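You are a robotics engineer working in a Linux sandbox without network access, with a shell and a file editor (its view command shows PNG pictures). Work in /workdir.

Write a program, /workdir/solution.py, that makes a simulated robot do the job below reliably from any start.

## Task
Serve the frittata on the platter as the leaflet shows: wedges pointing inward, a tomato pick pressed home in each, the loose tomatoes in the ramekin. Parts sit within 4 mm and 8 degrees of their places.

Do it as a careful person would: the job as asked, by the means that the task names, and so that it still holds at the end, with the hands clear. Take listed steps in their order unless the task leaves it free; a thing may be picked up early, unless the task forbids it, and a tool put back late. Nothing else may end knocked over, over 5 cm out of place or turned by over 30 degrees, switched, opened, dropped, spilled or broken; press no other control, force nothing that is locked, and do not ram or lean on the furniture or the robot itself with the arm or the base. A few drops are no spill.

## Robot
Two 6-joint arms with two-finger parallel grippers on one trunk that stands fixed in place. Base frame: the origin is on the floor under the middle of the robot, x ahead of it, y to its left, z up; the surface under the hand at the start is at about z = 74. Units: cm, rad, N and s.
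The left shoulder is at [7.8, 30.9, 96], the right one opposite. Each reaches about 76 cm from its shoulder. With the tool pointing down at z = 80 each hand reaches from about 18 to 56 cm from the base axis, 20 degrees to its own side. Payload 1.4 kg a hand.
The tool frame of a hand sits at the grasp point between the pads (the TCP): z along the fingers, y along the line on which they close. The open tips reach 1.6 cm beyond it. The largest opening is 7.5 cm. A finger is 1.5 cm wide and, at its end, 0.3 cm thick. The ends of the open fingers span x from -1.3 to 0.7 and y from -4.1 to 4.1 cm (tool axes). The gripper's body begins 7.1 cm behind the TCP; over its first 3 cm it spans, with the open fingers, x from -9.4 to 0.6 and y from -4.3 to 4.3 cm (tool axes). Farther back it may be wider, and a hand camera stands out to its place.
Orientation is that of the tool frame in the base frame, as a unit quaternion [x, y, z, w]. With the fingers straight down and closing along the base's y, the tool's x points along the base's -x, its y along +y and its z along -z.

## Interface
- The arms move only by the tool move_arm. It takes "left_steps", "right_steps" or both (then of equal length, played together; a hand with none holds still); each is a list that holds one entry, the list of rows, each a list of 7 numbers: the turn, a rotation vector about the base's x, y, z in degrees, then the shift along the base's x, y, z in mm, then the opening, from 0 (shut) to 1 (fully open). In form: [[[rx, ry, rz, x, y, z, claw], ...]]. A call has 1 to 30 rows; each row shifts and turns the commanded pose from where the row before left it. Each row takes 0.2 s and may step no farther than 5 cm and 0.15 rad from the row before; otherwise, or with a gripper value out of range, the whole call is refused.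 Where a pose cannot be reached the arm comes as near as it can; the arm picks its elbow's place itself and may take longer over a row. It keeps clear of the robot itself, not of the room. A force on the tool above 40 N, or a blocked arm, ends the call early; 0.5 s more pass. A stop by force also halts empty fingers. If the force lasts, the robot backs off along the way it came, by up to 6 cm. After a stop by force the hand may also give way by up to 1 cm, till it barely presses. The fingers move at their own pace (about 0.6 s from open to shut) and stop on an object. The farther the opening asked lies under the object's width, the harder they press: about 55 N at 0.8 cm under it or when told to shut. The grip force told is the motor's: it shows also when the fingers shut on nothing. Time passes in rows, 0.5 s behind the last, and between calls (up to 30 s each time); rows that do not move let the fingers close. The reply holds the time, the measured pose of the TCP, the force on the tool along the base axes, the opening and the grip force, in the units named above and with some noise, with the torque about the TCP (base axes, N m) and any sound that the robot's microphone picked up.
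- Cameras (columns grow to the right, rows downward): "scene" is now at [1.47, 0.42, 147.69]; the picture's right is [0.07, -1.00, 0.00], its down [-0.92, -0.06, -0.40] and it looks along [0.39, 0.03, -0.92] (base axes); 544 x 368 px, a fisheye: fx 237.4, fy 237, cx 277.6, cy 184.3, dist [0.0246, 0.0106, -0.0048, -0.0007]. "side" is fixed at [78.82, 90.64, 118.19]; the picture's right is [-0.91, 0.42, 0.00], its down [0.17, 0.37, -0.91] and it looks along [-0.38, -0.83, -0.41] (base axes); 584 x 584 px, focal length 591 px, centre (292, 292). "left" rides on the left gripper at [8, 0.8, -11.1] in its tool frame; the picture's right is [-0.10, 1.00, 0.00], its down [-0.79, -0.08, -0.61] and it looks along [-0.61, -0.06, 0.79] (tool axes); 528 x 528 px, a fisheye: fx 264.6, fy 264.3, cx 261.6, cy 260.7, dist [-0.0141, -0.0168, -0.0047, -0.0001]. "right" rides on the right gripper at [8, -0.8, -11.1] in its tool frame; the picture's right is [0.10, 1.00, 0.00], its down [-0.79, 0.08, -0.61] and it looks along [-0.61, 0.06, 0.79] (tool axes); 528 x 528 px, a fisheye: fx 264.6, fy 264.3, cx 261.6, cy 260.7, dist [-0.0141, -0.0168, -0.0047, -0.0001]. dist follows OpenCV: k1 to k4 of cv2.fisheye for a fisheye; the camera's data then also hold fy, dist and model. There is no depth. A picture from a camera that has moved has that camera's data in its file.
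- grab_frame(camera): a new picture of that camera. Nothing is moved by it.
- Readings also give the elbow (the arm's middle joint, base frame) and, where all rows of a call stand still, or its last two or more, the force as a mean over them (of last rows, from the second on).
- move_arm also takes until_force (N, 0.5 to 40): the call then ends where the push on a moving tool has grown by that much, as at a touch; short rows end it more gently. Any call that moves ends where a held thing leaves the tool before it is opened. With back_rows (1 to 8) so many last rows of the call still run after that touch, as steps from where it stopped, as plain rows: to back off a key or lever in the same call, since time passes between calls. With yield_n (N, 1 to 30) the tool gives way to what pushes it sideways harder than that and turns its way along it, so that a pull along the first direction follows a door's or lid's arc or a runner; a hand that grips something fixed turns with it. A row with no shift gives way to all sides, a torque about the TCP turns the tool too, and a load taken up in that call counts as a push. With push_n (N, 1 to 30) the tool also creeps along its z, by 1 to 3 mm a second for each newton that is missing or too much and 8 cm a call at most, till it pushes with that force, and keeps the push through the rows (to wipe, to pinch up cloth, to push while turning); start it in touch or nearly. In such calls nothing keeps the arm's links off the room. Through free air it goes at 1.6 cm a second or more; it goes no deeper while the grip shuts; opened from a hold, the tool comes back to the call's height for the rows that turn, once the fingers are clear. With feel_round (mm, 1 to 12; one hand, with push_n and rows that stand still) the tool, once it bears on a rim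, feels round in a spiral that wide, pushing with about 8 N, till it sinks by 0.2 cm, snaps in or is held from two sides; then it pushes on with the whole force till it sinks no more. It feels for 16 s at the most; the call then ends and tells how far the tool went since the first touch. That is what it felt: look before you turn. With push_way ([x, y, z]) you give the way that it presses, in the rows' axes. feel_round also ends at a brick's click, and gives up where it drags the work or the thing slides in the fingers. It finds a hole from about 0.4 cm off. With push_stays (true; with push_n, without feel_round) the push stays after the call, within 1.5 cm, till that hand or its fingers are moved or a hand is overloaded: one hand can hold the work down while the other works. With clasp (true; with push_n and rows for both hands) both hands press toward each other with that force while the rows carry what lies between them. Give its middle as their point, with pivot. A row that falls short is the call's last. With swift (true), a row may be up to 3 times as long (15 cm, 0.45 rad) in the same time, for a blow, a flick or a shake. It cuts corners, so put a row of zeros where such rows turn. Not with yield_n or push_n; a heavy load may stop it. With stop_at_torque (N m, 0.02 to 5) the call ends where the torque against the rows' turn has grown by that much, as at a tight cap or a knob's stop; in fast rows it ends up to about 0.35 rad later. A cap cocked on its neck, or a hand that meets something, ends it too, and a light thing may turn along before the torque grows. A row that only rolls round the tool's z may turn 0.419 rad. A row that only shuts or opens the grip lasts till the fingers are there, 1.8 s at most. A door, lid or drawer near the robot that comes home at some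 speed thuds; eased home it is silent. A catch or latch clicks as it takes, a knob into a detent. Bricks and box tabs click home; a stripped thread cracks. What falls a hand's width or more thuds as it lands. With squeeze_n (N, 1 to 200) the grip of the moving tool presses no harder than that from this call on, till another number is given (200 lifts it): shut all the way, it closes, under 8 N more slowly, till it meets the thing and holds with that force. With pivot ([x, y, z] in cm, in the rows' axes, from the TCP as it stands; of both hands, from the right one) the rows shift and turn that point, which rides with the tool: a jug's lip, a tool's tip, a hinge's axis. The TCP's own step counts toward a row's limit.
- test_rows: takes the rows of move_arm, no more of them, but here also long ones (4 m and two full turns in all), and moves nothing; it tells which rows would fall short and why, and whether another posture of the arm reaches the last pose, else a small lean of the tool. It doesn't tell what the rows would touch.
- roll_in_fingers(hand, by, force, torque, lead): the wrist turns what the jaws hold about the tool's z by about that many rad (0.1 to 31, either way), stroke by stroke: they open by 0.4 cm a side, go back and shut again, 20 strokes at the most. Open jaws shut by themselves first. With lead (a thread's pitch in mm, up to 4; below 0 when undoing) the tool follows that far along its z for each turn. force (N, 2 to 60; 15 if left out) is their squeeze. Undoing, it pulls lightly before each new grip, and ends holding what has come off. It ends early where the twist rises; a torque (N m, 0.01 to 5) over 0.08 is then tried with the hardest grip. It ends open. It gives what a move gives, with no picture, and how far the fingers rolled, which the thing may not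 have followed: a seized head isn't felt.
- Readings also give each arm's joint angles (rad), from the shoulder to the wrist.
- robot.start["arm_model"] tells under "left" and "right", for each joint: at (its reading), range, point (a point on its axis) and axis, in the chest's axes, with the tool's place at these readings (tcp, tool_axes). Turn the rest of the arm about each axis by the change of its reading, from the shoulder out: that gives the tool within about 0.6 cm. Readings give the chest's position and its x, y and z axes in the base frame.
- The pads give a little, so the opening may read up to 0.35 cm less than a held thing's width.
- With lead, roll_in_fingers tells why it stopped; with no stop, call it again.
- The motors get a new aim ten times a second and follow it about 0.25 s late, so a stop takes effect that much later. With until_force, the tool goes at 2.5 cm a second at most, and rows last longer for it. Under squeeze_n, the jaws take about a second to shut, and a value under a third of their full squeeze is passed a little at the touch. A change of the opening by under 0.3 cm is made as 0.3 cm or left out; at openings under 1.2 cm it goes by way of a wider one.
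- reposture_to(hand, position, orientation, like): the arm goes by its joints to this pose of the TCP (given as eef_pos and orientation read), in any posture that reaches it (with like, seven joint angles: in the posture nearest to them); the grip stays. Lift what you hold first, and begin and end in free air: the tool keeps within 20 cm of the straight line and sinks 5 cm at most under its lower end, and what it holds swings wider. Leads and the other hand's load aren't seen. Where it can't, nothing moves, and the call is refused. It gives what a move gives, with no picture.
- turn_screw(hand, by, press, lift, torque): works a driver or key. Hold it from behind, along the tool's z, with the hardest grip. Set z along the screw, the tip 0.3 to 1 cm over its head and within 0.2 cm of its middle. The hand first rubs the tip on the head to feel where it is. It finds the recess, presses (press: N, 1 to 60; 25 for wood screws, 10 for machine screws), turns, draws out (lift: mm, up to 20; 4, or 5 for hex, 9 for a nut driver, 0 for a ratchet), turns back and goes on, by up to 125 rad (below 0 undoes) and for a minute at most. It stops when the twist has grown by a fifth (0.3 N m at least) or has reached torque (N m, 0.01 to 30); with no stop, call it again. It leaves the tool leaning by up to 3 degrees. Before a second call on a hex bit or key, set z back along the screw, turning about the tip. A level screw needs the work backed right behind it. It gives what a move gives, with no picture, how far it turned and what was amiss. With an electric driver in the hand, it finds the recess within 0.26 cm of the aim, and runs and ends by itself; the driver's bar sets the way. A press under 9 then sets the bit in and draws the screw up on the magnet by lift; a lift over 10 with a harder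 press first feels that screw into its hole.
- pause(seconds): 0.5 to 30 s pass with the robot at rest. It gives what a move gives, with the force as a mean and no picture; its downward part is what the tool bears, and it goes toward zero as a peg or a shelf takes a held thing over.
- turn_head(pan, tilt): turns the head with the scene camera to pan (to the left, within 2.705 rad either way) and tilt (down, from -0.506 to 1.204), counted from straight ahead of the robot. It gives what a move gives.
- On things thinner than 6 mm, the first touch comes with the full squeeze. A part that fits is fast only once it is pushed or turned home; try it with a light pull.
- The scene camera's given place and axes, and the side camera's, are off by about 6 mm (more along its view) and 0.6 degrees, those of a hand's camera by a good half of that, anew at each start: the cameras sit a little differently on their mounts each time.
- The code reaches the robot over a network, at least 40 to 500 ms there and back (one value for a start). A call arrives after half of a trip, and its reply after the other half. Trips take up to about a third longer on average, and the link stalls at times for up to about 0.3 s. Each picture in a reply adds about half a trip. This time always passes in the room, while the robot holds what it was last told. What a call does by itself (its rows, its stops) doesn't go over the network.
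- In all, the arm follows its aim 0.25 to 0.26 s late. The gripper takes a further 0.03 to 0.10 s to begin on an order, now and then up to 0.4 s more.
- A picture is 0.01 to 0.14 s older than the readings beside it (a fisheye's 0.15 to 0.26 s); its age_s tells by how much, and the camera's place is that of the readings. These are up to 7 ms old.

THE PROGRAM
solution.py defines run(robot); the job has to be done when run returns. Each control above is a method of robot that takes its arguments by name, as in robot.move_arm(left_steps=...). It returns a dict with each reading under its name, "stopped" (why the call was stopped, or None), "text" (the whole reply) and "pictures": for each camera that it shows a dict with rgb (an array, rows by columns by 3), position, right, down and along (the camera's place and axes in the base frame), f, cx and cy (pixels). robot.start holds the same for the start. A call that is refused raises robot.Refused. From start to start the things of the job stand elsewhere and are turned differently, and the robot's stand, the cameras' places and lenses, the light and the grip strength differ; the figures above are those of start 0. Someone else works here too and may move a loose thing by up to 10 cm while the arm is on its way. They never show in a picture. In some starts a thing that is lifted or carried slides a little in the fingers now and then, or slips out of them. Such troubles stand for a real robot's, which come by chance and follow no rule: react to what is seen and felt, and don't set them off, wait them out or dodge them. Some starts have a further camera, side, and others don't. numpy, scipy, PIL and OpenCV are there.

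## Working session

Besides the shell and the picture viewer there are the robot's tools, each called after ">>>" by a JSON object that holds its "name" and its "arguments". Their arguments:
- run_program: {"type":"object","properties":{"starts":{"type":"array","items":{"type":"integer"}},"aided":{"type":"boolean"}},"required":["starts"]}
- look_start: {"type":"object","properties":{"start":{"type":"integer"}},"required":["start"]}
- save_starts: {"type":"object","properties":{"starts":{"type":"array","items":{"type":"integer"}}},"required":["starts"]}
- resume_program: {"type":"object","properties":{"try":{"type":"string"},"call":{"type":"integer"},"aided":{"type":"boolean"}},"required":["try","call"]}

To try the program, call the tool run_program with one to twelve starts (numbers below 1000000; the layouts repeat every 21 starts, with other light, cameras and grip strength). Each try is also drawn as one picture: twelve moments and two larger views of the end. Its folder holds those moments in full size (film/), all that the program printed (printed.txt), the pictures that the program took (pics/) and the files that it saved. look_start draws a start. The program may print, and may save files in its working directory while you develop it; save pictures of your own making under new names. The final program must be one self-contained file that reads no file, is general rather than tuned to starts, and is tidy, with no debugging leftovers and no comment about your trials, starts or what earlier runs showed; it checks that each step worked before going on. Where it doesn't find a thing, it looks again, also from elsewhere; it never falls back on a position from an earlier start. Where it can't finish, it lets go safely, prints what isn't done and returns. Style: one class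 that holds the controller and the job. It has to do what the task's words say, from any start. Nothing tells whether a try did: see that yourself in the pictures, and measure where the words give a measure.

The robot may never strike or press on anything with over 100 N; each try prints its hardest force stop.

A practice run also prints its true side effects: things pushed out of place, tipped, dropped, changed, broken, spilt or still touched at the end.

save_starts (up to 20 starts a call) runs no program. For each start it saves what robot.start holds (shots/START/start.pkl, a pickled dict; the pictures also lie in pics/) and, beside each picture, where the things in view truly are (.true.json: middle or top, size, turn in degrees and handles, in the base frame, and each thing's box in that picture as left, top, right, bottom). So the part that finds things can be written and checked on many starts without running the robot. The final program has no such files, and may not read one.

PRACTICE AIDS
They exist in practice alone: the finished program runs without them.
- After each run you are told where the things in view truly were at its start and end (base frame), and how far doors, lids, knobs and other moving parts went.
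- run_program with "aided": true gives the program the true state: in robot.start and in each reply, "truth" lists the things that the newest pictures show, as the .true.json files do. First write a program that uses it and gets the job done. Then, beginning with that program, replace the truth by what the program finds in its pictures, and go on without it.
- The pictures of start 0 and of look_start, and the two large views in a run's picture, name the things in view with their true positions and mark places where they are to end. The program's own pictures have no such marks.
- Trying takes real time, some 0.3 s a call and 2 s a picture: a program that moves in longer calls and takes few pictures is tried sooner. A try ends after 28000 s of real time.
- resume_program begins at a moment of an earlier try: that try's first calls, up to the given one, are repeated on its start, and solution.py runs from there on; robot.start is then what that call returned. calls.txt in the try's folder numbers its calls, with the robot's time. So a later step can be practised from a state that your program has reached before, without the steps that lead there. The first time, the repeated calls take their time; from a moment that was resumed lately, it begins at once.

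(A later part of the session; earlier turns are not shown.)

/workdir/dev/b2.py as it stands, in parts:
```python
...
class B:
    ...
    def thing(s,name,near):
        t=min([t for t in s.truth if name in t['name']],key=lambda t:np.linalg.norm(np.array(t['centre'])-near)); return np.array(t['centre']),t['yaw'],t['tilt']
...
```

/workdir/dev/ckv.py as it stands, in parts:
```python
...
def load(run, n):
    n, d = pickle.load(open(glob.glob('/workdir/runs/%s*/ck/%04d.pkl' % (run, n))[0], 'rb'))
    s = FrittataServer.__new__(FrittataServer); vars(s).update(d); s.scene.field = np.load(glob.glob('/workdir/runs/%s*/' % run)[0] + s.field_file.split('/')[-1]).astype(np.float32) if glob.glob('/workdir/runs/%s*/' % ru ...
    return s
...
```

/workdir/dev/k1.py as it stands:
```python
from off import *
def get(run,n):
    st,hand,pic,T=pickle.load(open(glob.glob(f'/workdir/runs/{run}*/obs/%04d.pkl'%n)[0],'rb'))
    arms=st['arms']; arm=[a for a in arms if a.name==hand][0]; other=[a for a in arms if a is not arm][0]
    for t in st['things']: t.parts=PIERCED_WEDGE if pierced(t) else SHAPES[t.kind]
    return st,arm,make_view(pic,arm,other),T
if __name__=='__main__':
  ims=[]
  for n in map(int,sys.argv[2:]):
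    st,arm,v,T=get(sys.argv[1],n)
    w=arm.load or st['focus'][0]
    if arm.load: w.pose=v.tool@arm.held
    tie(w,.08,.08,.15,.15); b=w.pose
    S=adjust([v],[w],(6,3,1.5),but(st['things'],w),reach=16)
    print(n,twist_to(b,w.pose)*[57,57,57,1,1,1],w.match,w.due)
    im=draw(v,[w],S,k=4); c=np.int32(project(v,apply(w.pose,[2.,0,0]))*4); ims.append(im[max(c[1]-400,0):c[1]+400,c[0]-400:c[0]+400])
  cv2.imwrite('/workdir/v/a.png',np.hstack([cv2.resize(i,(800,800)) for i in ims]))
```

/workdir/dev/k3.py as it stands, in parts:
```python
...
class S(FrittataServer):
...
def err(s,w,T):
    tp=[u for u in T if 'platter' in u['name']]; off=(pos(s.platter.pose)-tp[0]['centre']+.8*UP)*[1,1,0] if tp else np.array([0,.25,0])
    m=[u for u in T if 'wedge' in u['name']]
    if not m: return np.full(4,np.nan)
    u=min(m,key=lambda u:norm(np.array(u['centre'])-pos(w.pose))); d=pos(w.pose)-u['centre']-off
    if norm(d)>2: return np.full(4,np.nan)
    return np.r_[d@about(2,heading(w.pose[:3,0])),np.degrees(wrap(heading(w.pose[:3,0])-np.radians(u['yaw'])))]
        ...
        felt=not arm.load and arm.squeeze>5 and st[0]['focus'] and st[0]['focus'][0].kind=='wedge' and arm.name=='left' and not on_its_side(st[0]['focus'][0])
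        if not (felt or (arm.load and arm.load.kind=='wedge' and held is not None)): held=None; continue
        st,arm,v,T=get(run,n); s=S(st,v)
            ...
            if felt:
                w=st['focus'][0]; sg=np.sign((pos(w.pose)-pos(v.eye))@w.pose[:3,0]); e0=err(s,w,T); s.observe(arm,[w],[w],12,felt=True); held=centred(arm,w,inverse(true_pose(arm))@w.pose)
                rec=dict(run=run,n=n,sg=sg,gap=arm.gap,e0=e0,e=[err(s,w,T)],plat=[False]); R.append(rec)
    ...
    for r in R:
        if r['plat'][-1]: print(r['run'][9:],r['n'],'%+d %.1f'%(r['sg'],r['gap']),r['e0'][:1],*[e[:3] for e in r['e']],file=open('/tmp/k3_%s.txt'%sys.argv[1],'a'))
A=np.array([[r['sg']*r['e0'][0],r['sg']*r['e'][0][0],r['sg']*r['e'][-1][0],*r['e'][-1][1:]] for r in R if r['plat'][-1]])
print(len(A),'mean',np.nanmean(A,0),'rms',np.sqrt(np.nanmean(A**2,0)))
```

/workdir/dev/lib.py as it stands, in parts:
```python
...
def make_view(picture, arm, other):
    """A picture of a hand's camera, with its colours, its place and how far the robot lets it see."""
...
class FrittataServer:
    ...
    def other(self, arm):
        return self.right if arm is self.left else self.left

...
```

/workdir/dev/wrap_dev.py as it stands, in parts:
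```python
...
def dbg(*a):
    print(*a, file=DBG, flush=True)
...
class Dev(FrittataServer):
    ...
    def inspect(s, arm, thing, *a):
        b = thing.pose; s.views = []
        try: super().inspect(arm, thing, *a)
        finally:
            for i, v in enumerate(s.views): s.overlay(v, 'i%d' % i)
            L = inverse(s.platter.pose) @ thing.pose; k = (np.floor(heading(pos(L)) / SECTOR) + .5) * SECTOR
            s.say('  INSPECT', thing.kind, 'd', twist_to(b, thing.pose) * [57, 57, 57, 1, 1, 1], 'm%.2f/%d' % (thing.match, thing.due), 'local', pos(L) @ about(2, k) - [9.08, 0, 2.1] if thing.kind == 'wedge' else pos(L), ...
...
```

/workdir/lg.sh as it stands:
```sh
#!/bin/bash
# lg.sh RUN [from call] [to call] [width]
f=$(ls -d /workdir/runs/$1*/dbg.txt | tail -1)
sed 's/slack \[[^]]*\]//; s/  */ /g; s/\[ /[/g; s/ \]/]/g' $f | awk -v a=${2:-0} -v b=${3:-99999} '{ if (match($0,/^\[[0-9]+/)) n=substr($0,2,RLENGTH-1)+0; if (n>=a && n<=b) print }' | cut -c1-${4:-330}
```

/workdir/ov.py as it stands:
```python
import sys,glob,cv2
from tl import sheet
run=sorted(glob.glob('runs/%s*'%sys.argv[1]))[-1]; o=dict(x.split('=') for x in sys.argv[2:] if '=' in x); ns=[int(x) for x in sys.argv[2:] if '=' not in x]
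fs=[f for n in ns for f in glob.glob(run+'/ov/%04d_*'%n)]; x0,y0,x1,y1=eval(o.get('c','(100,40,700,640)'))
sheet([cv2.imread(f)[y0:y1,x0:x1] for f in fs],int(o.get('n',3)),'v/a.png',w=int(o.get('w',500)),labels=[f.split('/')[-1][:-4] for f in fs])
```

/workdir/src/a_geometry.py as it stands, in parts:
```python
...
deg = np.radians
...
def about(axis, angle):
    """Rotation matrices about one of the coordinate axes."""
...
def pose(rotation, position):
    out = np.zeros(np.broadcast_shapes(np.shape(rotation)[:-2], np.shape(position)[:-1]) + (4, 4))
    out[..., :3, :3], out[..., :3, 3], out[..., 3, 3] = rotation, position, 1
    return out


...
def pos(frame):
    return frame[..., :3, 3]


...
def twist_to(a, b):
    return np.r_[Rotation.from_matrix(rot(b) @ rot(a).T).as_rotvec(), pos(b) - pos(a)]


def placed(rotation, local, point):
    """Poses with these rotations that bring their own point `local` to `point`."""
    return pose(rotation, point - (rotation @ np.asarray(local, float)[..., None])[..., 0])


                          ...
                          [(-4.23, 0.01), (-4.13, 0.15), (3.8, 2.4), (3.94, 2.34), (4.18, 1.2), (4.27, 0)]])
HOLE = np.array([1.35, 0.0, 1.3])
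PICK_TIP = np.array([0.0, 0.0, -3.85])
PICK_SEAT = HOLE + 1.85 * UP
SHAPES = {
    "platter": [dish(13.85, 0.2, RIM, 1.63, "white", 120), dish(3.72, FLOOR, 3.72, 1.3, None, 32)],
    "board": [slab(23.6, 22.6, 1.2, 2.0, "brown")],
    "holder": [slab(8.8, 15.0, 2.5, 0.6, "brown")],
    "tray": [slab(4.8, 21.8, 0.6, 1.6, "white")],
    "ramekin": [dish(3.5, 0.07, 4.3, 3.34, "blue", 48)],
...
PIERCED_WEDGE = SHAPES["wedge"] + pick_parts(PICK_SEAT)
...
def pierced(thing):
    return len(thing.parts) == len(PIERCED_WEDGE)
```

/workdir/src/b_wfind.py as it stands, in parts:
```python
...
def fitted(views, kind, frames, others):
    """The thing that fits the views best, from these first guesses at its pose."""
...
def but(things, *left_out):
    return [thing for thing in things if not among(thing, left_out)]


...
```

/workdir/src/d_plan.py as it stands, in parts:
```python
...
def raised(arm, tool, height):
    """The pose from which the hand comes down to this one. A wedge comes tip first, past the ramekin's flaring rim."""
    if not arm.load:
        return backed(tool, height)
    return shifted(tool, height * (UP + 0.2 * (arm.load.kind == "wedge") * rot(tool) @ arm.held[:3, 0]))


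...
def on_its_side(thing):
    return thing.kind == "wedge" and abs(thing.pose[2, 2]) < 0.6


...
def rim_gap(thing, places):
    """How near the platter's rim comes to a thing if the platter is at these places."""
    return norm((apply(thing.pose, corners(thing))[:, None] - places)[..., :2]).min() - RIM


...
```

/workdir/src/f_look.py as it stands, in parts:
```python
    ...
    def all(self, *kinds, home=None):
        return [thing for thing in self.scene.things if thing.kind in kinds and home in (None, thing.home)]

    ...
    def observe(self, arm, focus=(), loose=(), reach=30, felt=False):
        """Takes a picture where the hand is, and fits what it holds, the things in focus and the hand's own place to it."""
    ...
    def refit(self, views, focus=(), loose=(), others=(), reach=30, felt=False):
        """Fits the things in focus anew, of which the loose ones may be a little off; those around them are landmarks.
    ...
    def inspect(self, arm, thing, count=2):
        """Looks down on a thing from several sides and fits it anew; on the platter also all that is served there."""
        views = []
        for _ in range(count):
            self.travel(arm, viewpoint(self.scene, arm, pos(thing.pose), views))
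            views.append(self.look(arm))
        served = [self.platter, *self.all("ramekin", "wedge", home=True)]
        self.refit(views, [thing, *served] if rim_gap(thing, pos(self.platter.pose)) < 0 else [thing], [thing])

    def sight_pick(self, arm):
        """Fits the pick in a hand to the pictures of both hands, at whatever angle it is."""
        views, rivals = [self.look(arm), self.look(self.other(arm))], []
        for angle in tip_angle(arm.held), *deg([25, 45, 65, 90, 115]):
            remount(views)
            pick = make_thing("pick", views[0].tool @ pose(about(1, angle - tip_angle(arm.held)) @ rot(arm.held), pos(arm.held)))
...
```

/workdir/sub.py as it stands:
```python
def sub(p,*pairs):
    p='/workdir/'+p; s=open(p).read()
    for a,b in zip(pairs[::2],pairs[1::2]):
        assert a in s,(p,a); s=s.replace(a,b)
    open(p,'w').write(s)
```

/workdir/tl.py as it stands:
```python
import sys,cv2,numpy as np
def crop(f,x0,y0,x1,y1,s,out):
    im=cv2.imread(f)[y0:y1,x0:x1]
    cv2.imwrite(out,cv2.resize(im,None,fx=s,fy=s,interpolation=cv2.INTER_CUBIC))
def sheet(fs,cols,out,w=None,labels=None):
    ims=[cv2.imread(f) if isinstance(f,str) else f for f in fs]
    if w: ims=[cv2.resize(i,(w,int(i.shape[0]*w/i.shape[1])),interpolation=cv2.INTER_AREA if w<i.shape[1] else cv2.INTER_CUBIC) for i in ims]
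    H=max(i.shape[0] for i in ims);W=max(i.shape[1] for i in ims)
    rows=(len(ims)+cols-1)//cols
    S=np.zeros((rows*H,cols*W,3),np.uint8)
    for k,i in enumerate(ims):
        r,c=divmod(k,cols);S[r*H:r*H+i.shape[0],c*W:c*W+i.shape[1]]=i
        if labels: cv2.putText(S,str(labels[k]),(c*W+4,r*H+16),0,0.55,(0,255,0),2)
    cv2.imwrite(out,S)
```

```bash
cd /workdir/dev; python - <<'E'
s=open('k3.py').read()
s=s.replace("""        if not (felt or""","""        hover=not arm.load and arm.squeeze<1 and st[0]['focus'] and st[0]['focus'][0].kind=='wedge' and arm.name=='left' and not on_its_side(st[0]['focus'][0])
        if hover:
            st,arm,v,T=get(run,n); s=S(st,v); w=st['focus'][0]; eb=err(s,w,T)
            try: s.observe(arm,[w],[w]); last=(w.pose,arm.slack,eb)
            except RuntimeError: last=None
            held=None; continue
        if not (felt or""")
s=s.replace("w=st['focus'][0]; sg=","w=st['focus'][0]; w.pose,arm.slack,eb=last; sg=")
s=s.replace("e0=e0,","e0=e0,eb=eb,").replace("r['e0'][:1],","r['eb'][:1],r['e0'][:1],").replace("[[r['sg']*r['e0'][0]","[[r['sg']*r['eb'][0],r['sg']*r['e0'][0]")
open('k3.py','w').write(s)
E
rm -f /tmp/k3_*; python k3.py 043_start16 043_start14 & python k3.py 043_start6 043_start9; wait; cat /tmp/k3_* | cut -c1-110
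```

```text
45 mean [-0.01  0.06  0.1   0.08  0.02 -0.06  0.38] rms [0.11 0.18 0.19 0.14 0.1  0.23 1.05]
41 mean [-0.02  0.15  0.16  0.15  0.05 -0.25 -0.  ] rms [0.29 0.27 0.28 0.21 0.16 0.53 0.89]
16 245 +1 4.8 [-0.12] [-0.06] [-0.05  0.05  0.01] [ 0.21  0.08 -0.09] [ 0.17  0.05 -0.24]
16 273 +1 4.8 [0.12] [0.16] [ 0.15 -0.28 -0.31] [ 0.15 -0.04 -0.38]
16 294 +1 4.8 [0.01] [-0.03] [-0.02  0.01  0.  ] [-0.02  0.1   0.03]
16 315 +1 4.8 [0.32] [0.48] [0.52 0.19 0.01] [ 0.1   0.07 -0.18] [ 0.13  0.06 -0.22]
16 344 +1 4.8 [-0.03] [-0.03] [-0.01  0.18  0.01] [0.01 0.12 0.03]
16 366 +1 4.8 [-0.03] [0.06] [ 0.08 -0.07  0.01] [ 0.07  0.08 -0.01]
16 389 +1 4.8 [0.03] [0.04] [0.07 0.11 0.01] [-0.01  0.08 -0.  ]
16 410 +1 4.8 [-0.02] [-0.08] [-0.06 -0.11  0.01] [-0.02  0.08  0.02]
16 457 +1 4.8 [-0.1] [-0.] [ 0.   -0.08 -0.  ] [ 0.19  0.   -0.47] [ 0.25 -0.06 -0.33]
16 481 +1 4.8 [0.04] [0.17] [0.2  0.05 0.01] [ 0.24  0.09 -0.07]
16 504 +1 4.8 [-0.02] [-0.02] [0.04 0.07 0.02] [ 0.13 -0.01  0.01]
16 525 +1 4.8 [0.01] [0.08] [0.13 0.06 0.01] [0.14 0.12 0.07]
16 546 +1 4.8 [-0.] [0.15] [0.2  0.11 0.02] [0.11 0.07 0.05]
16 568 +1 4.9 [0.01] [0.1] [0.15 0.1  0.02] [0.11 0.12 0.05]
16 588 +1 4.9 [-0.02] [0.14] [0.16 0.13 0.01] [ 0.21  0.06 -0.08]
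16 609 +1 4.9 [-0.09] [-0.21] [-0.14 -0.2   0.  ] [-0.04  0.13  0.2 ] [-0.09  0.05  0.22]
16 635 +1 4.8 [0.05] [0.07] [ 0.24 -0.13 -0.01] [ 0.16 -0.09  0.03]
16 654 +1 4.9 [0.02] [0.07] [ 0.17 -0.14 -0.03] [ 0.22 -0.14 -0.03]
16 709 -1 4.9 [0.19] [0.2] [ 0.19 -0.29  0.  ] [-0.14 -0.09 -0.11] [-0.13  0.07 -0.13]
16 736 +1 4.8 [0.07] [0.12] [ 0.08  0.04 -0.01] [0.11 0.02 0.11]
16 757 +1 4.8 [-0.16] [-0.] [ 0.16 -0.16  0.  ] [ 0.19 -0.12 -0.07]
16 777 +1 4.8 [0.04] [0.1] [ 0.16 -0.13 -0.01] [ 0.14 -0.04 -0.05]
16 800 +1 4.8 [-0.] [0.09] [ 0.14  0.02 -0.02] [ 0.06 -0.05  0.01]
16 858 -1 4.8 [-0.38] [-0.5] [-0.49 -0.04  0.  ] [-0.02  0.1   0.02] [-0.06  0.05 -0.03]
16 885 -1 3.4 [0.11] [0.11] [ 0.08  0.03 -0.01] [ 0.01  0.01 -0.02]
14 209 -1 5.1 [0.29] [0.05] [0.07 0.01 0.31] [-0.12 -0.    0.21] [-0.1  -0.09  0.25]
14 233 +1 4.9 [-0.2] [-0.15] [-0.16  0.07  0.  ] [-0.1   0.02  0.05] [-0.06 -0.05  0.03]
14 254 +1 4.9 [-0.03] [0.08] [ 0.08  0.06 -0.01] [0.02 0.1  0.03] [ 0.2   0.01 -0.03]
14 278 +1 4.9 [0.03] [0.04] [0.04 0.16 0.  ] [ 0.    0.13 -0.04]
14 303 +1 4.9 [0.03] [-0.03] [-0.02  0.15  0.03] [ 0.04  0.14 -0.04]
14 326 +1 4.8 [0.05] [0.06] [0.08 0.14 0.02] [ 0.17  0.08 -0.05]
14 349 +1 4.8 [0.03] [0.03] [0.06 0.2  0.03] [ 0.13  0.19 -0.06]
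14 370 +1 4.9 [0.03] [0.05] [0.08 0.24 0.02] [ 0.13  0.22 -0.05]
14 389 +1 4.9 [0.03] [0.04] [0.1  0.22 0.03] [ 0.23  0.15 -0.04]
14 441 +1 4.9 [-0.14] [0.3] [0.25 0.19 0.01] [-0.03 -0.06 -0.32] [ 0.03 -0.16 -0.08]
14 465 +1 4.9 [0.07] [0.] [ 0.05 -0.09 -0.03] [ 0.12 -0.11 -0.09]
14 491 +1 4.9 [0.03] [-0.1] [-0.1   0.26 -0.01] [-0.52 -0.15 -1.37] [-0.23 -0.1  -1.22] [-0.27 -0.14 -1.3 ]
14 516 +1 4.9 [-0.02] [0.05] [ 0.14  0.08 -0.04] [0.03 0.08 0.03]
14 561 -1 4.8 [-0.14] [-0.37] [-0.39  0.25  0.  ] [ 0.05 -0.06  0.1 ] [ 0.01 -0.05  0.09]
14 592 +1 4.9 [-0.03] [-0.1] [-0.06 -0.05  0.  ] [-0.03 -0.1  -0.06]
14 613 -1 4.8 [0.08] [0.13] [ 0.04 -0.05  0.04] [ 0.05 -0.06  0.  ]
14 634 -1 4.8 [0.] [-0.07] [-0.09 -0.02  0.  ] [-0.03 -0.06 -0.06]
14 655 +1 4.8 [-0.13] [-0.07] [-0.04  0.04  0.03] [0.04 0.06 0.  ]
14 676 -1 4.8 [0.07] [-0.54] [-0.56 -0.28  0.  ] [-0.04  0.   -0.26]
14 696 -1 4.8 [0.02] [-0.26] [-0.28 -0.09  0.01] [-0.27 -0.01 -0.09]
6 229 +1 4.8 [-0.05] [-0.02] [-0.05  0.06 -0.02] [-0.    0.12 -0.08] [-0.04  0.04 -0.11]
6 252 +1 4.8 [-0.22] [-0.21] [-0.21 -0.03 -0.01] [-0.12  0.19  0.02] [-0.21 -0.16 -0.35]
6 280 +1 4.8 [0.01] [0.05] [ 0.09 -0.05  0.04] [ 0.18  0.08 -0.1 ]
6 338 +1 4.8 [-0.14] [-0.02] [-0.02  0.08  0.  ] [ 0.11  0.17 -0.16] [ 0.08  0.11 -0.28]
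6 385 +1 4.8 [0.28] [0.4] [ 0.37  0.03 -0.01] [ 0.38 -0.43  0.05] [ 0.13 -0.15 -0.34]
6 411 +1 4.8 [-0.08] [-0.18] [-0.12  0.05  0.01] [-0.15  0.02  0.18] [-0.13  0.11  0.15]
6 459 -1 4.8 [0.54] [0.15] [ 0.15 -0.07  0.  ] [ 0.01 -0.02  0.  ] [-0.13 -0.1  -0.06]
6 481 -1 4.8 [0.12] [-0.02] [-0.03 -0.03 -0.  ] [-0.02 -0.03 -0.08]
6 504 -1 4.8 [0.1] [0.09] [ 0.08 -0.02  0.01] [ 0.06 -0.06  0.  ]
6 525 -1 4.8 [0.09] [-0.2] [-0.2  -0.06 -0.  ] [-0.14 -0.04 -0.1 ]
6 545 -1 4.8 [0.16] [-0.08] [-0.08 -0.01  0.01] [-0.02  0.04 -0.05]
6 567 -1 4.8 [0.09] [-0.01] [-0.01 -0.04  0.  ] [-0.03  0.05  0.03]
6 588 -1 4.8 [1.16] [0.45] [ 0.5  -0.24 -0.  ] [-0.09 -0.12 -0.05] [-0.05 -0.07 -0.12]
9 346 +1 4.8 [0.03] [-0.15] [-0.18  0.19 -0.02] [ 0.05  0.07 -0.15] [-0.    0.05 -0.14]
9 370 +1 4.8 [0.18] [0.16] [ 0.18  0.1  -0.02] [ 0.21  0.06 -0.08]
9 394 +1 4.8 [0.19] [0.13] [ 0.14  0.02 -0.03] [ 0.17 -0.06 -0.68]
9 418 +1 4.8 [0.1] [0.18] [ 0.18  0.23 -1.69] [ 0.2   0.34 -1.63]
9 439 +1 4.8 [0.23] [0.36] [ 0.36  0.05 -0.34] [ 0.32  0.09 -0.71]
9 462 +1 4.8 [0.1] [0.13] [ 0.13  0.31 -1.79] [ 0.12  0.27 -1.77]
9 483 +1 4.8 [0.17] [0.17] [0.14 0.61 0.01] [-0.05  0.33  0.03] [ 0.09  0.32 -0.05]
9 506 +1 4.8 [-0.02] [0.42] [ 0.44  0.11 -0.01] [0.37 0.13 0.04]
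9 532 +1 4.8 [-0.03] [0.42] [0.46 0.05 0.  ] [0.35 0.2  0.03]
9 558 +1 4.8 [-0.01] [0.4] [ 0.42  0.1  -0.01] [0.39 0.18 0.12]
9 581 +1 4.8 [0.06] [0.38] [ 0.38  0.15 -0.03] [0.3  0.19 0.1 ]
9 607 +1 4.8 [0.09] [0.32] [ 0.32  0.17 -0.  ] [0.28 0.09 0.09]
9 630 +1 4.8 [0.02] [0.44] [ 0.45  0.13 -0.01] [ 0.36  0.22 -0.08]
9 656 +1 4.9 [-0.] [0.32] [ 0.34 -0.06 -0.  ] [ 0.31  0.21 -0.56]
9 680 +1 4.8 [-0.01] [0.48] [ 0.44  0.21 -0.33] [ 0.37  0.26 -0.83]
9 722 +1 4.8 [-0.14] [0.08] [ 0.04  0.55 -0.01] [ 0.36 -0.19 -0.22] [ 0.38 -0.09 -0.25]
9 747 +1 4.8 [0.14] [-0.] [ 0.07 -0.1  -0.01] [ 0.12 -0.12 -0.12]
9 767 +1 3.2 [0.47] [0.57] [ 0.6  -0.12 -0.21] [-0.14 -0.26  0.13] [-0.   -0.21  0.17]
9 835 +1 4.9 [0.6] [0.51] [ 0.53 -0.21 -0.02] [ 0.15 -0.36  0.07] [ 0.1  -0.26  0.13]
9 859 +1 4.8 [-0.78] [0.01] [ 0.03  0.27 -1.69] [ 0.02  0.38 -1.67]
9 878 +1 4.8 [-0.02] [0.3] [ 0.3   0.11 -0.03] [ 0.32  0.1  -0.04]
9 969 -1 4.8 [-0.12] [-0.35] [-0.31  0.43 -0.  ] [ 0.04 -0.17  0.13] [-0.03 -0.09  0.09]
9 992 +1 4.8 [-0.09] [0.08] [ 0.09 -0.04 -0.31] [ 0.06 -0.04 -0.5 ]
9 1017 -1 3.3 [0.09] [-0.2] [-0.23 -0.15 -0.03] [-0.16 -0.18 -0.04]
9 1088 +1 5.0 [0.18] [0.13] [ 0.14 -0.03  0.01] [ 0.25 -0.05  0.04]
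9 1265 +1 3.6 [0.16] [0.26] [ 0.32  0.08 -0.24] [ 0.34  0.09 -0.13] [ 0.36  0.11 -0.14]
9 1552 +1 4.8 [-0.05] [0.01] [ 0.12 -0.   -0.07] [ 0.13 -0.03 -0.09]
9 1573 +1 4.9 [-0.12] [-0.03] [ 0.05 -0.02 -0.07] [ 0.02  0.   -0.11]
```

```bash
cd /workdir; ./lg.sh 043_start14 478 508 330 | grep -v "PARK\|SET_DOWN\|settle"; ls runs/043_start14/ov | awk -F_ '$1>=480 && $1<=504' | tr '\n' ' '
```

```text
[478 1118s] INSPECT wedge d [0.08 0.01 0.69 -0.17 0.06 0.02] m0.89/186 local [-0.1 0.17 0.01] 1 platter [42.85 -3.02 74.] 0.7 elev [72, 52]
[478 1118s] STEP 20 {'ramekin': 1, 'tomato': 4, 'wedge': 3, 'pick': 0} 0 real 1000
[478 1118s] TAKE left wedge [60.93 43.35 75.3] gap 6.4 cost 1.6 ybt [-97. -0. -15.] at [3.15 0. -0.1]
[481 1130s] obs l | wedge [61.05 43.61 75.31] -97.4 d[-0.04 -0.01 -0.41 0.12 0.26 0.01] m0.92/98 true [61.0, 43.3, 75.3] -97.0/0
[488 1148s] fingers 5.00 (5.03, 3.2)
[490 1149s] fingers 0.00 14 (4.9, 9.6)
[491 1149s] obs l | wedge [61.28 43.71 75.3] -96.3 d[0.03 -0.01 1.08 0.23 0.1 -0.01] m0.93/91 true [61.1, 43.4, 75.3] -96.0/0
[492 1152s] release [35.04 -7.65 76.1] -149.3 gap 6.6 cost 1.0
[494 1158s] obs l | platter [42.85 -3.02 74.] 0.7 d[0. 0. 0. 0. 0. 0.] m1.00/66 true [42.9, -3.1, 74.8] -89.0/0 | HELD [3.28 -0.21 2.15] at [34.77 -7.38 80.25] d[0.83 15.42 -3.11 0.24 -0.13 0.34] m0.98/89 b1 true [34.3, -7.9, 82.0] -150.0/45
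[494 1158s] release [35.04 -7.65 76.1] -149.3 gap 6.6 cost 0.2
[496 1162s] obs l | platter [42.85 -3.02 74.] 0.7 d[0. 0. 0. 0. 0. 0.] m1.00/60 true [42.9, -3.1, 74.8] -89.0/0 | HELD [3.28 -0.14 2.15] at [34.2 -8.25 80.32] d[-0.45 1.53 1.2 0.01 0.07 0.] m0.98/86 b2 true [34.2, -8.4, 81.8] -153.0/24
[496 1162s] release [35.04 -7.65 76.1] -149.3 gap 6.6 cost 0.1
[498 1165s] obs l | platter [42.85 -3.02 74.] 0.7 d[0. 0. 0. 0. 0. 0.] m0.98/52 true [42.9, -3.1, 74.8] -89.0/0 | HELD [3.3 -0.15 2.16] at [34.54 -7.53 77.17] d[0.12 -0.65 -0.19 0.02 -0.01 0.] m0.97/87 b1 true [34.6, -7.7, 78.7] -152.0/23
[503 1177s] fingers 6.65 (6.65, 0.0)
[508 1187s] INSPECT wedge d [-0.05 -0.02 -1.27 0.47 0.05 0.05] m0.96/197 local [-0.39 0.17 0.05] -2 platter [42.87 -2.98 74.] 1.0 elev [72, 54]
[508 1187s] STEP 21 {'ramekin': 1, 'tomato': 4, 'wedge': 4, 'pick': 0} 0 real 1065
[508 1187s] TAKE left wedge [35.5 -7.6 76.15] gap 6.4 cost 1.7 ybt [-151. 0. -7.] at [3.44 0. -0.1]
0481_l.jpg 0491_l.jpg 0494_l.jpg 0496_l.jpg 0498_l.jpg 
```

```bash
cd /workdir; python ov.py 043_start14 491 494 498 n=3 w=640
```

```text
(no output)
```

View /workdir/v/a.png

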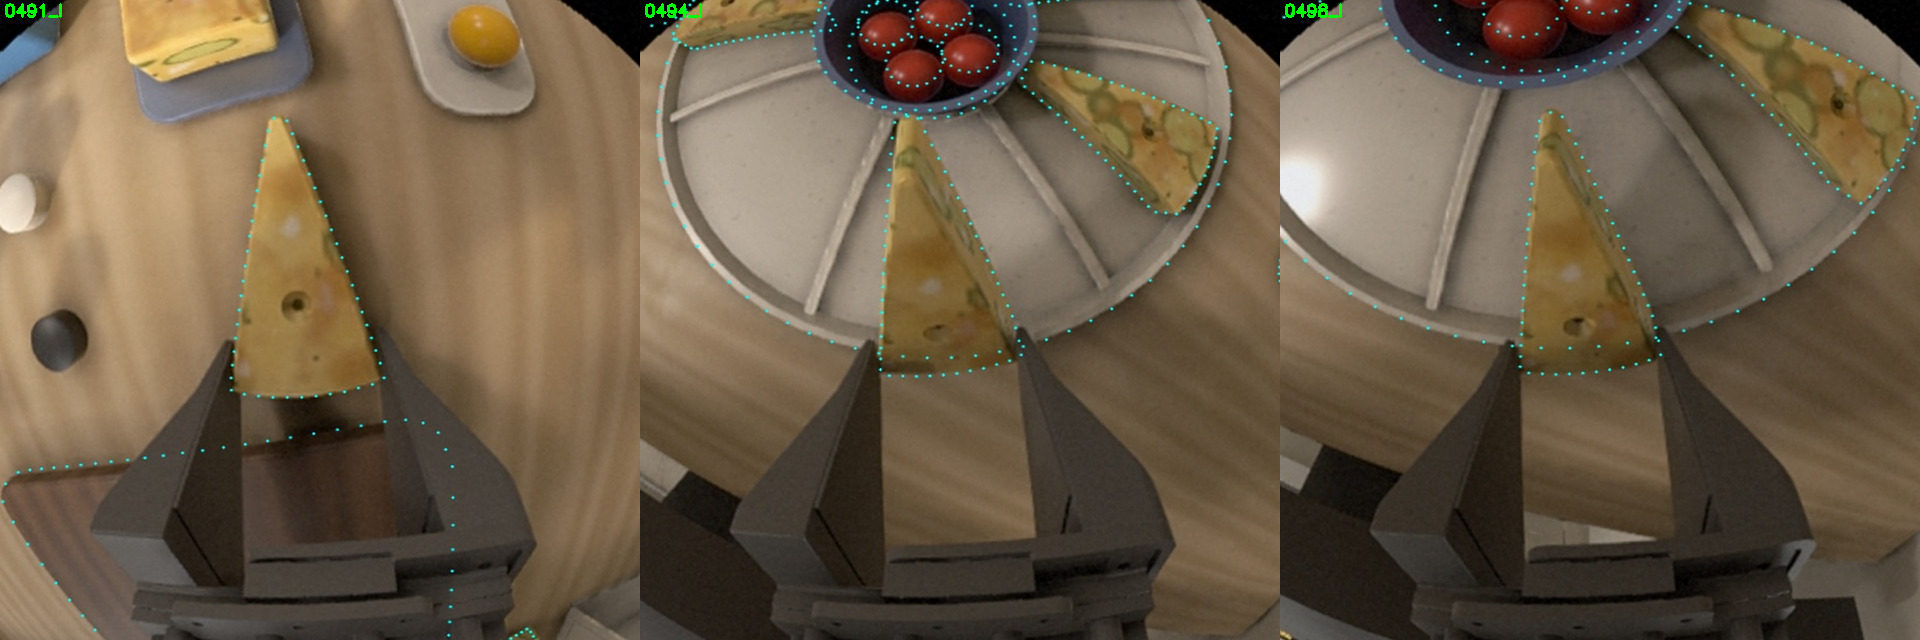

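```bash
cd /workdir; ls runs/043_start9/pics | sed -n '200,212p'; cat runs/043_start9/pics/$(ls runs/043_start9/pics | grep json | sed -n 100p) | head -c 600; echo; cat dev/ckv.py; ls runs/043_start9/ov | awk -F_ '$1>=405 && $1<=411'; grep -n "^40[4-9]\|^41[01]" runs/043_start9/calls.txt | cut -c1-120; du -sh runs; df -h . | tail -1
```

```text
1204_right.png
1206_right.json
1206_right.png
1210_right.json
1210_right.png
1216_right.json
1216_right.png
1217_left.json
1217_left.png
1223_right.json
1223_right.png
1224_left.json
1224_left.png
{"position": [34.56, -33.72, 90.98], "right": [-0.5686, 0.6288, 0.5304], "down": [0.7883, 0.232, 0.5699], "along": [0.2353, 0.7421, -0.6277], "f": 264.6, "cx": 261.6, "cy": 260.7, "fy": 264.3, "dist": [-0.0141, -0.0168, -0.0047, -0.0001], "model": "fisheye", "age_s": 0.176}
from lib import *
import pickle, sys, glob
np.set_printoptions(precision=2, suppress=True, linewidth=200)
def load(run, n):
    n, d = pickle.load(open(glob.glob('/workdir/runs/%s*/ck/%04d.pkl' % (run, n))[0], 'rb'))
    s = FrittataServer.__new__(FrittataServer); vars(s).update(d); s.scene.field = np.load(glob.glob('/workdir/runs/%s*/' % run)[0] + s.field_file.split('/')[-1]).astype(np.float32) if glob.glob('/workdir/runs/%s*/' % run + s.field_file.split('/')[-1]) else np.load(s.field_file).astype(np.float32)
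    return s
if __name__ == '__main__':
    s = load(sys.argv[1], int(sys.argv[2]))
    for t in s.scene.things: print(t.kind, pos(t.pose), 'yaw %.0f' % np.degrees(heading(t.pose[:3, 0])), 'z', t.pose[:3, 2], 'm%.2f/%d' % (t.match, t.due), t.home, t.tries)
0410_i0.jpg
0410_i1.jpg
404:404 1098.9 s move_arm
405:405 1101.6 s move_arm
406:406 1108.4 s move_arm
407:407 1109.3 s move_arm
408:408 1109.5 s grab_frame
409:409 1114.0 s move_arm
410:410 1114.2 s grab_frame
411:411 1121.5 s move_arm
5.6G	runs
/dev/vda        252G  7.7G   74G  10% /
```

```bash
cd /workdir; python - <<'E'
from sub import sub
sub('src/f_look.py','''        self.refit(views, [thing, *served] if rim_gap(thing, pos(self.platter.pose)) < 0 else [thing], [thing])
''','''        self.refit(views, [thing, *served] if rim_gap(thing, pos(self.platter.pose)) < 0 else [thing], [thing])
        if thing.kind == "wedge" and thing.match < 0.78:
            # Its tip may have come to rest on something.
            tipped = thing.pose @ placed(about(1, deg([22, 10])), HEEL, HEEL)
            rival = fitted(views, "wedge", tipped, but(self.scene.things, thing))
            thing.pose = rival.pose if rival.match > thing.match + 0.1 else thing.pose
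''')
sub('src/a_geometry.py','''HOLE = np.array([1.35, 0.0, 1.3])
''','''HOLE = np.array([1.35, 0.0, 1.3])
HEEL = np.array([4.2, 0.0, -1.3])
''')
sub('src/d_plan.py','''UP + 0.2 * (arm.load.kind''','''UP + 0.3 * (arm.load.kind''')
sub('dev/wrap_dev.py','''        b = thing.pose; s.views = []
        try: super().inspect(arm, thing, *a)
        finally:
''','''        b = thing.pose; s.views = []; s.pics = []; state = copy.deepcopy(dict(arms=s.arms, things=s.scene.things, platter=s.platter, thing=thing))
        try: super().inspect(arm, thing, *a)
        finally:
            os.makedirs('ins', exist_ok=True); pickle.dump((state, arm.name, s.pics, [v.way for v in s.views], s.robot.truth), open('ins/%04d.pkl' % s.robot.n, 'wb'))
''')
E
./mk.sh dev; cd dev; cat > k4.py <<'E'
from off import *
import ckv, re
from PIL import Image
def pic(run,n,hand):
    f=glob.glob(f'/workdir/runs/{run}*/pics/%03d_{hand}.json'%n)[0]; d=json.load(open(f)); d['rgb']=np.array(Image.open(f[:-4]+'png'))[...,:3]; return d
if __name__=='__main__':
  run=sys.argv[1]; txt=open(glob.glob(f'/workdir/runs/{run}/dbg.txt')[0]).read()
  for m in re.finditer(r'\[(\d+) \d+s\]   INSPECT wedge.*? m([\d.]+)/\d+ local (\[.*?\]) (\S+)',txt):
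    n=int(m[1])
    if len(sys.argv)>2 and float(m[2])>float(sys.argv[2]): continue
    try: s=ckv.load(run,n)
    except IndexError: continue
    fs=sorted(glob.glob(f'/workdir/runs/{run}/pics/*.json'),key=lambda f:int(f.split('/')[-1].split('_')[0])); fs=[f for f in fs if int(f.split('/')[-1].split('_')[0])<=n][-2:]
    hand=fs[-1].split('_')[-1][:-5]; arm=getattr(s,hand)
    for t in s.scene.things: t.parts=PIERCED_WEDGE if pierced(t) else SHAPES[t.kind]
    views=[make_view(pic(run,int(f.split('/')[-1].split('_')[0]),hand),arm,s.other(arm)) for f in fs]; it=iter(views)
    s.travel=lambda *a:None; s.look=lambda a:next(it)
    import lib; lib.viewpoint=lambda *a:None
    aim=views[-1]; c=[t for t in s.all('wedge')]
    ms=[t for t in c if abs(t.match-float(m[2]))<.006]
    if not ms: continue
    w=ms[0]; b=w.pose
    try: s.inspect(arm,w)
    except RuntimeError as e: print(e)
    print(n,m[2],m[3],'-> m%.2f'%w.match,twist_to(b,w.pose)*[57,57,57,1,1,1],'tilt %.0f'%np.degrees(np.arccos(w.pose[2,2])),pos(w.pose))
E
python k4.py 043_start9 0.83 & python k4.py 043_start6 0.83; python k4.py 043_start16 0.83; wait
```

```text
2404 solution.py
410 0.62 [-0.59 -0.03  0.02] -> m0.86 [ 0.09 -0.02  3.84  0.34 -0.16 -0.01] tilt 0 [50.38 -2.83 76.11]
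the wedge is not where it was
454 0.62 [-0.98 -0.14  0.01] -> m0.42 [0. 0. 0. 0. 0. 0.] tilt 0 [49.58 -2.58 76.11]
the wedge is not where it was
692 0.56 [ 0. -0.  0.] -> m0.40 [0. 0. 0. 0. 0. 0.] tilt 0 [42.71 -7.53 76.09]
the wedge is not where it was
269 0.81 [-0.36  0.27  0.01] -> m0.00 [0. 0. 0. 0. 0. 0.] tilt 0 [ 43.51 -11.63  76.11]
the wedge is not where it was
293 0.83 [-0.48 -0.01  0.01] -> m0.06 [0. 0. 0. 0. 0. 0.] tilt 0 [ 43.18 -11.54  76.11]
the wedge is not where it was
354 0.81 [-0.24  0.06  0.01] -> m0.19 [0. 0. 0. 0. 0. 0.] tilt 0 [ 43.22 -11.77  76.1 ]
695 0.82 [ 0.06 -0.2  -0.  ] -> m0.47 [-4.43 -0.83  3.09 -0.02  0.06  0.24] tilt 5 [43.15  6.24 76.34]
the wedge is not where it was
740 0.83 [-0.07  0.03 -0.02] -> m0.00 [0. 0. 0. 0. 0. 0.] tilt 0 [51.09 -7.34 76.08]
862 0.76 [-0.05  0.09 -0.01] -> m0.55 [ 3.68  1.34  1.16 -0.27 -0.6   0.65] tilt 4 [ 43.17 -12.64  76.74]
the wedge is not where it was
263 0.75 [-0.48 -0.02  0.05] -> m0.00 [0. 0. 0. 0. 0. 0.] tilt 0 [49.2  -9.05 76.14]
the wedge is not where it was
727 0.83 [ 0.37 -0.01  0.04] -> m0.01 [0. 0. 0. 0. 0. 0.] tilt 0 [43.54  5.31 76.14]
the wedge is not where it was
873 0.81 [ 0.37 -0.03  0.05] -> m0.00 [0. 0. 0. 0. 0. 0.] tilt 0 [34.92  1.73 76.15]
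the wedge is not where it was
941 0.79 [-0.06 -0.12 -0.01] -> m0.29 [0. 0. 0. 0. 0. 0.] tilt 0 [50.8  -0.51 76.09]
the wedge is not where it was
988 0.75 [-0.02 -0.07 -0.  ] -> m0.37 [0. 0. 0. 0. 0. 0.] tilt 0 [43.67  5.18 76.1 ]
1034 0.80 [-0.1  -0.06 -0.01] -> m0.00 [-0.01  0.01 -0.03 -0.06  0.   -0.  ] tilt 0 [49.52 -9.27 76.09]Traceback (most recent call last):
  File "/workdir/dev/k4.py", line 16, in <module>
    views=[make_view(pic(run,int(f.split('/')[-1].split('_')[0]),hand),arm,s.other(arm)) for f in fs]; it=iter(views)
                     ~~~^^^^^^^^^^^^^^^^^^^^^^^^^^^^^^^^^^^^^^^^^^^^^^
  File "/workdir/dev/k4.py", line 5, in pic
    f=glob.glob(f'/workdir/runs/{run}*/pics/%03d_{hand}.json'%n)[0]; d=json.load(open(f)); d['rgb']=np.array(Image.open(f[:-4]+'png'))[...,:3]; return d
      ~~~~~~~~~~~~~~~~~~~~~~~~~~~~~~~~~~~~~~~~~~~~~~~~~~~~~~~~~~^^^
IndexError: list index out of range
Traceback (most recent call last):
  File "/workdir/dev/k4.py", line 16, in <module>
    views=[make_view(pic(run,int(f.split('/')[-1].split('_')[0]),hand),arm,s.other(arm)) for f in fs]; it=iter(views)
                     ~~~^^^^^^^^^^^^^^^^^^^^^^^^^^^^^^^^^^^^^^^^^^^^^^
  File "/workdir/dev/k4.py", line 5, in pic
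    f=glob.glob(f'/workdir/runs/{run}*/pics/%03d_{hand}.json'%n)[0]; d=json.load(open(f)); d['rgb']=np.array(Image.open(f[:-4]+'png'))[...,:3]; return d
      ~~~~~~~~~~~~~~~~~~~~~~~~~~~~~~~~~~~~~~~~~~~~~~~~~~~~~~~~~~^^^
IndexError: list index out of range
```

```bash
cd /workdir; ls runs/043_start9/pics | wc -l; ls runs/043_start9/pics | grep png | sort -n | awk -F_ '$1>=395 && $1<=460' | tr '\n' ' '; python ov.py 043_start9 410 454 n=4 w=480
```

```text
844
396_left.png 398_left.png 405_left.png 407_left.png 409_left.png 417_left.png 420_left.png 431_left.png 433_left.png 436_left.png 442_left.png 445_left.png 456_left.png 458_left.png 460_left.png 
```

View /workdir/v/a.png

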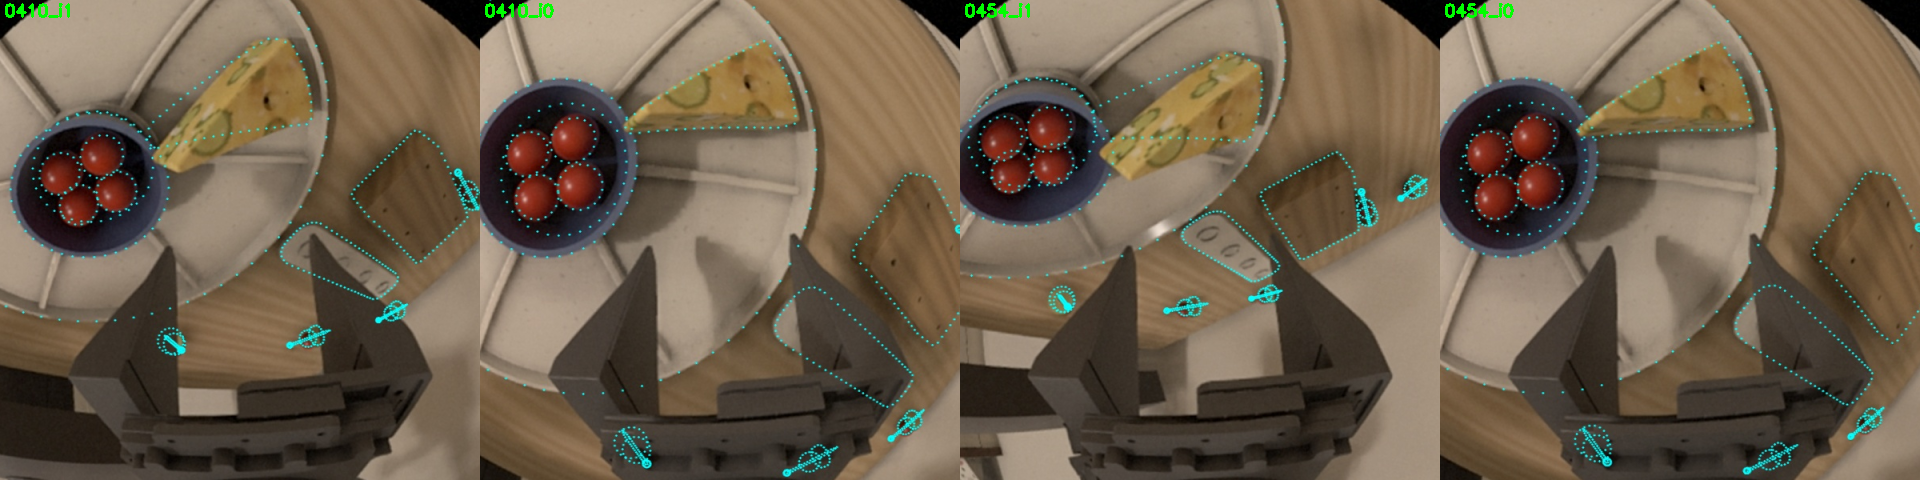

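```bash
cd /workdir/dev; python - <<'E'
s=open('k4.py').read()
s=s.replace("""fs=[f for f in fs if int(f.split('/')[-1].split('_')[0])<=n][-2:]""","""fs=[f for f in fs if int(f.split('/')[-1].split('_')[0])>0]; calls=[int(l.split()[0]) for l in open(f'/workdir/runs/{run}/calls.txt') if 'grab_frame' in l]; assert len(calls)==len(fs),(len(calls),len(fs)); fs=[f for f,c in zip(fs,calls) if c<=n][-2:]""")
s=s.replace("{run}*/pics/%03d_{hand}.json'%n)[0]","{run}/pics/*_{hand}.json'); f=[g for g in f if int(g.split('/')[-1].split('_')[0])==n][0]")
open('k4.py','w').write(s)
E
python k4.py 043_start9 0.83 & python k4.py 043_start6 0.83; python k4.py 043_start16 0.83; wait
```

```text
269 0.81 [-0.36  0.27  0.01] -> m0.81 [ 0.02 -0.05  0.08 -0.05 -0.03 -0.02] tilt 0 [ 43.46 -11.67  76.09]
293 0.83 [-0.48 -0.01  0.01] -> m0.84 [ 0.01 -0.04  0.09 -0.03 -0.03 -0.02] tilt 0 [ 43.14 -11.57  76.09]
354 0.81 [-0.24  0.06  0.01] -> m0.81 [ 0.02 -0.05  0.09 -0.02 -0.02 -0.02] tilt 0 [ 43.21 -11.79  76.09]
695 0.82 [ 0.06 -0.2  -0.  ] -> m0.80 [-0.02 -0.02  0.16 -0.04  0.07 -0.02] tilt 0 [43.13  6.25 76.09]
740 0.83 [-0.07  0.03 -0.02] -> m0.82 [-0.    0.    0.04  0.01  0.    0.01] tilt 0 [51.1  -7.33 76.09]
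862 0.76 [-0.05  0.09 -0.01] -> m0.76 [-0.01 -0.01  0.03 -0.    0.    0.  ] tilt 0 [ 43.43 -12.04  76.09]
410 0.62 [-0.59 -0.03  0.02] -> m0.59 [12.63 19.93  2.08 -0.   -0.19  1.34] tilt 24 [50.04 -2.86 77.45]
454 0.62 [-0.98 -0.14  0.01] -> m0.60 [13.9  21.    1.85  0.08 -0.17  1.48] tilt 25 [49.66 -2.75 77.58]
692 0.56 [ 0. -0.  0.] -> m0.56 [-0.    0.01 -0.07 -0.03 -0.08  0.01] tilt 0 [42.69 -7.61 76.1 ]
984 0.70 [0.27 0.02 0.04] -> m0.74 [ 0.01 -0.01  0.23 -0.07  0.1  -0.02] tilt 0 [34.83  6.26 76.12]
1008 0.55 [-0.  0.  0.] -> m0.52 [11.07 19.97 -1.11 -0.28  0.23  1.49] tilt 23 [50.49 -2.6  77.59]
1029 0.81 [0.13 0.05 0.02] -> m0.81 [-0.02 -0.01  0.03  0.   -0.02 -0.01] tilt 0 [34.99  6.01 76.11]
1077 0.81 [-0.33 -0.03 -0.02] -> m0.81 [-0.03 -0.05  0.1  -0.07  0.04  0.01] tilt 0 [50.44  6.07 76.09]
1184 0.81 [-0.11 -0.03  0.01] -> m0.81 [-0.02 -0.04 -0.03 -0.03  0.06 -0.  ] tilt 0 [42.93 10.69 76.1 ]
1326 0.75 [-0.17  0.02 -0.03] -> m0.74 [-0.02  0.   -0.05 -0.01  0.02  0.  ] tilt 0 [50.59 -2.76 76.07]
1392 0.68 [ 0.16  0.07 -0.01] -> m0.71 [-0.52 -0.3  -0.02 -0.01 -0.05 -0.05] tilt 0 [35.17 -2.97 76.1 ]
1456 0.78 [-0.19  0.02 -0.01] -> m0.78 [-0.02  0.   -0.01  0.01 -0.01  0.  ] tilt 0 [43.   -7.32 76.09]
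1539 0.80 [ 0.29 -0.53  0.02] -> m0.79 [ 0.    0.    0.09 -0.02 -0.   -0.  ] tilt 0 [34.58 -2.7  76.11]
263 0.75 [-0.48 -0.02  0.05] -> m0.75 [ 0.03  0.01 -0.21  0.05 -0.09 -0.02] tilt 0 [49.24 -9.14 76.11]
727 0.83 [ 0.37 -0.01  0.04] -> m0.91 [ 0.    0.04 -0.05  0.01  0.01 -0.02] tilt 0 [43.56  5.32 76.11]
873 0.81 [ 0.37 -0.03  0.05] -> m0.89 [-0.03 -0.   -0.15 -0.09  0.09 -0.03] tilt 0 [34.83  1.82 76.12]
941 0.79 [-0.06 -0.12 -0.01] -> m0.79 [-0.03 -0.    0.05 -0.03  0.04  0.  ] tilt 0 [50.77 -0.48 76.09]
988 0.75 [-0.02 -0.07 -0.  ] -> m0.75 [ 0.   -0.01  0.11 -0.05  0.06 -0.01] tilt 0 [43.63  5.24 76.09]
1034 0.80 [-0.1  -0.06 -0.01] -> m0.80 [-0.   -0.    0.16 -0.02  0.03  0.  ] tilt 0 [49.57 -9.24 76.09]
1078 0.78 [ 0.02 -0.15  0.  ] -> m0.78 [-0.01  0.   -0.02 -0.05  0.    0.  ] tilt 0 [35.21  1.8  76.11]
1120 0.73 [0.32 0.19 0.01] -> m0.76 [-0.01 -0.    0.09 -0.   -0.01  0.  ] tilt 0 [ 41.4  -13.19  76.11]
1166 0.82 [-0.03 -0.04 -0.02] -> m0.82 [-0.01  0.01  0.   -0.01 -0.    0.  ] tilt 0 [34.01 -7.31 76.09]
```

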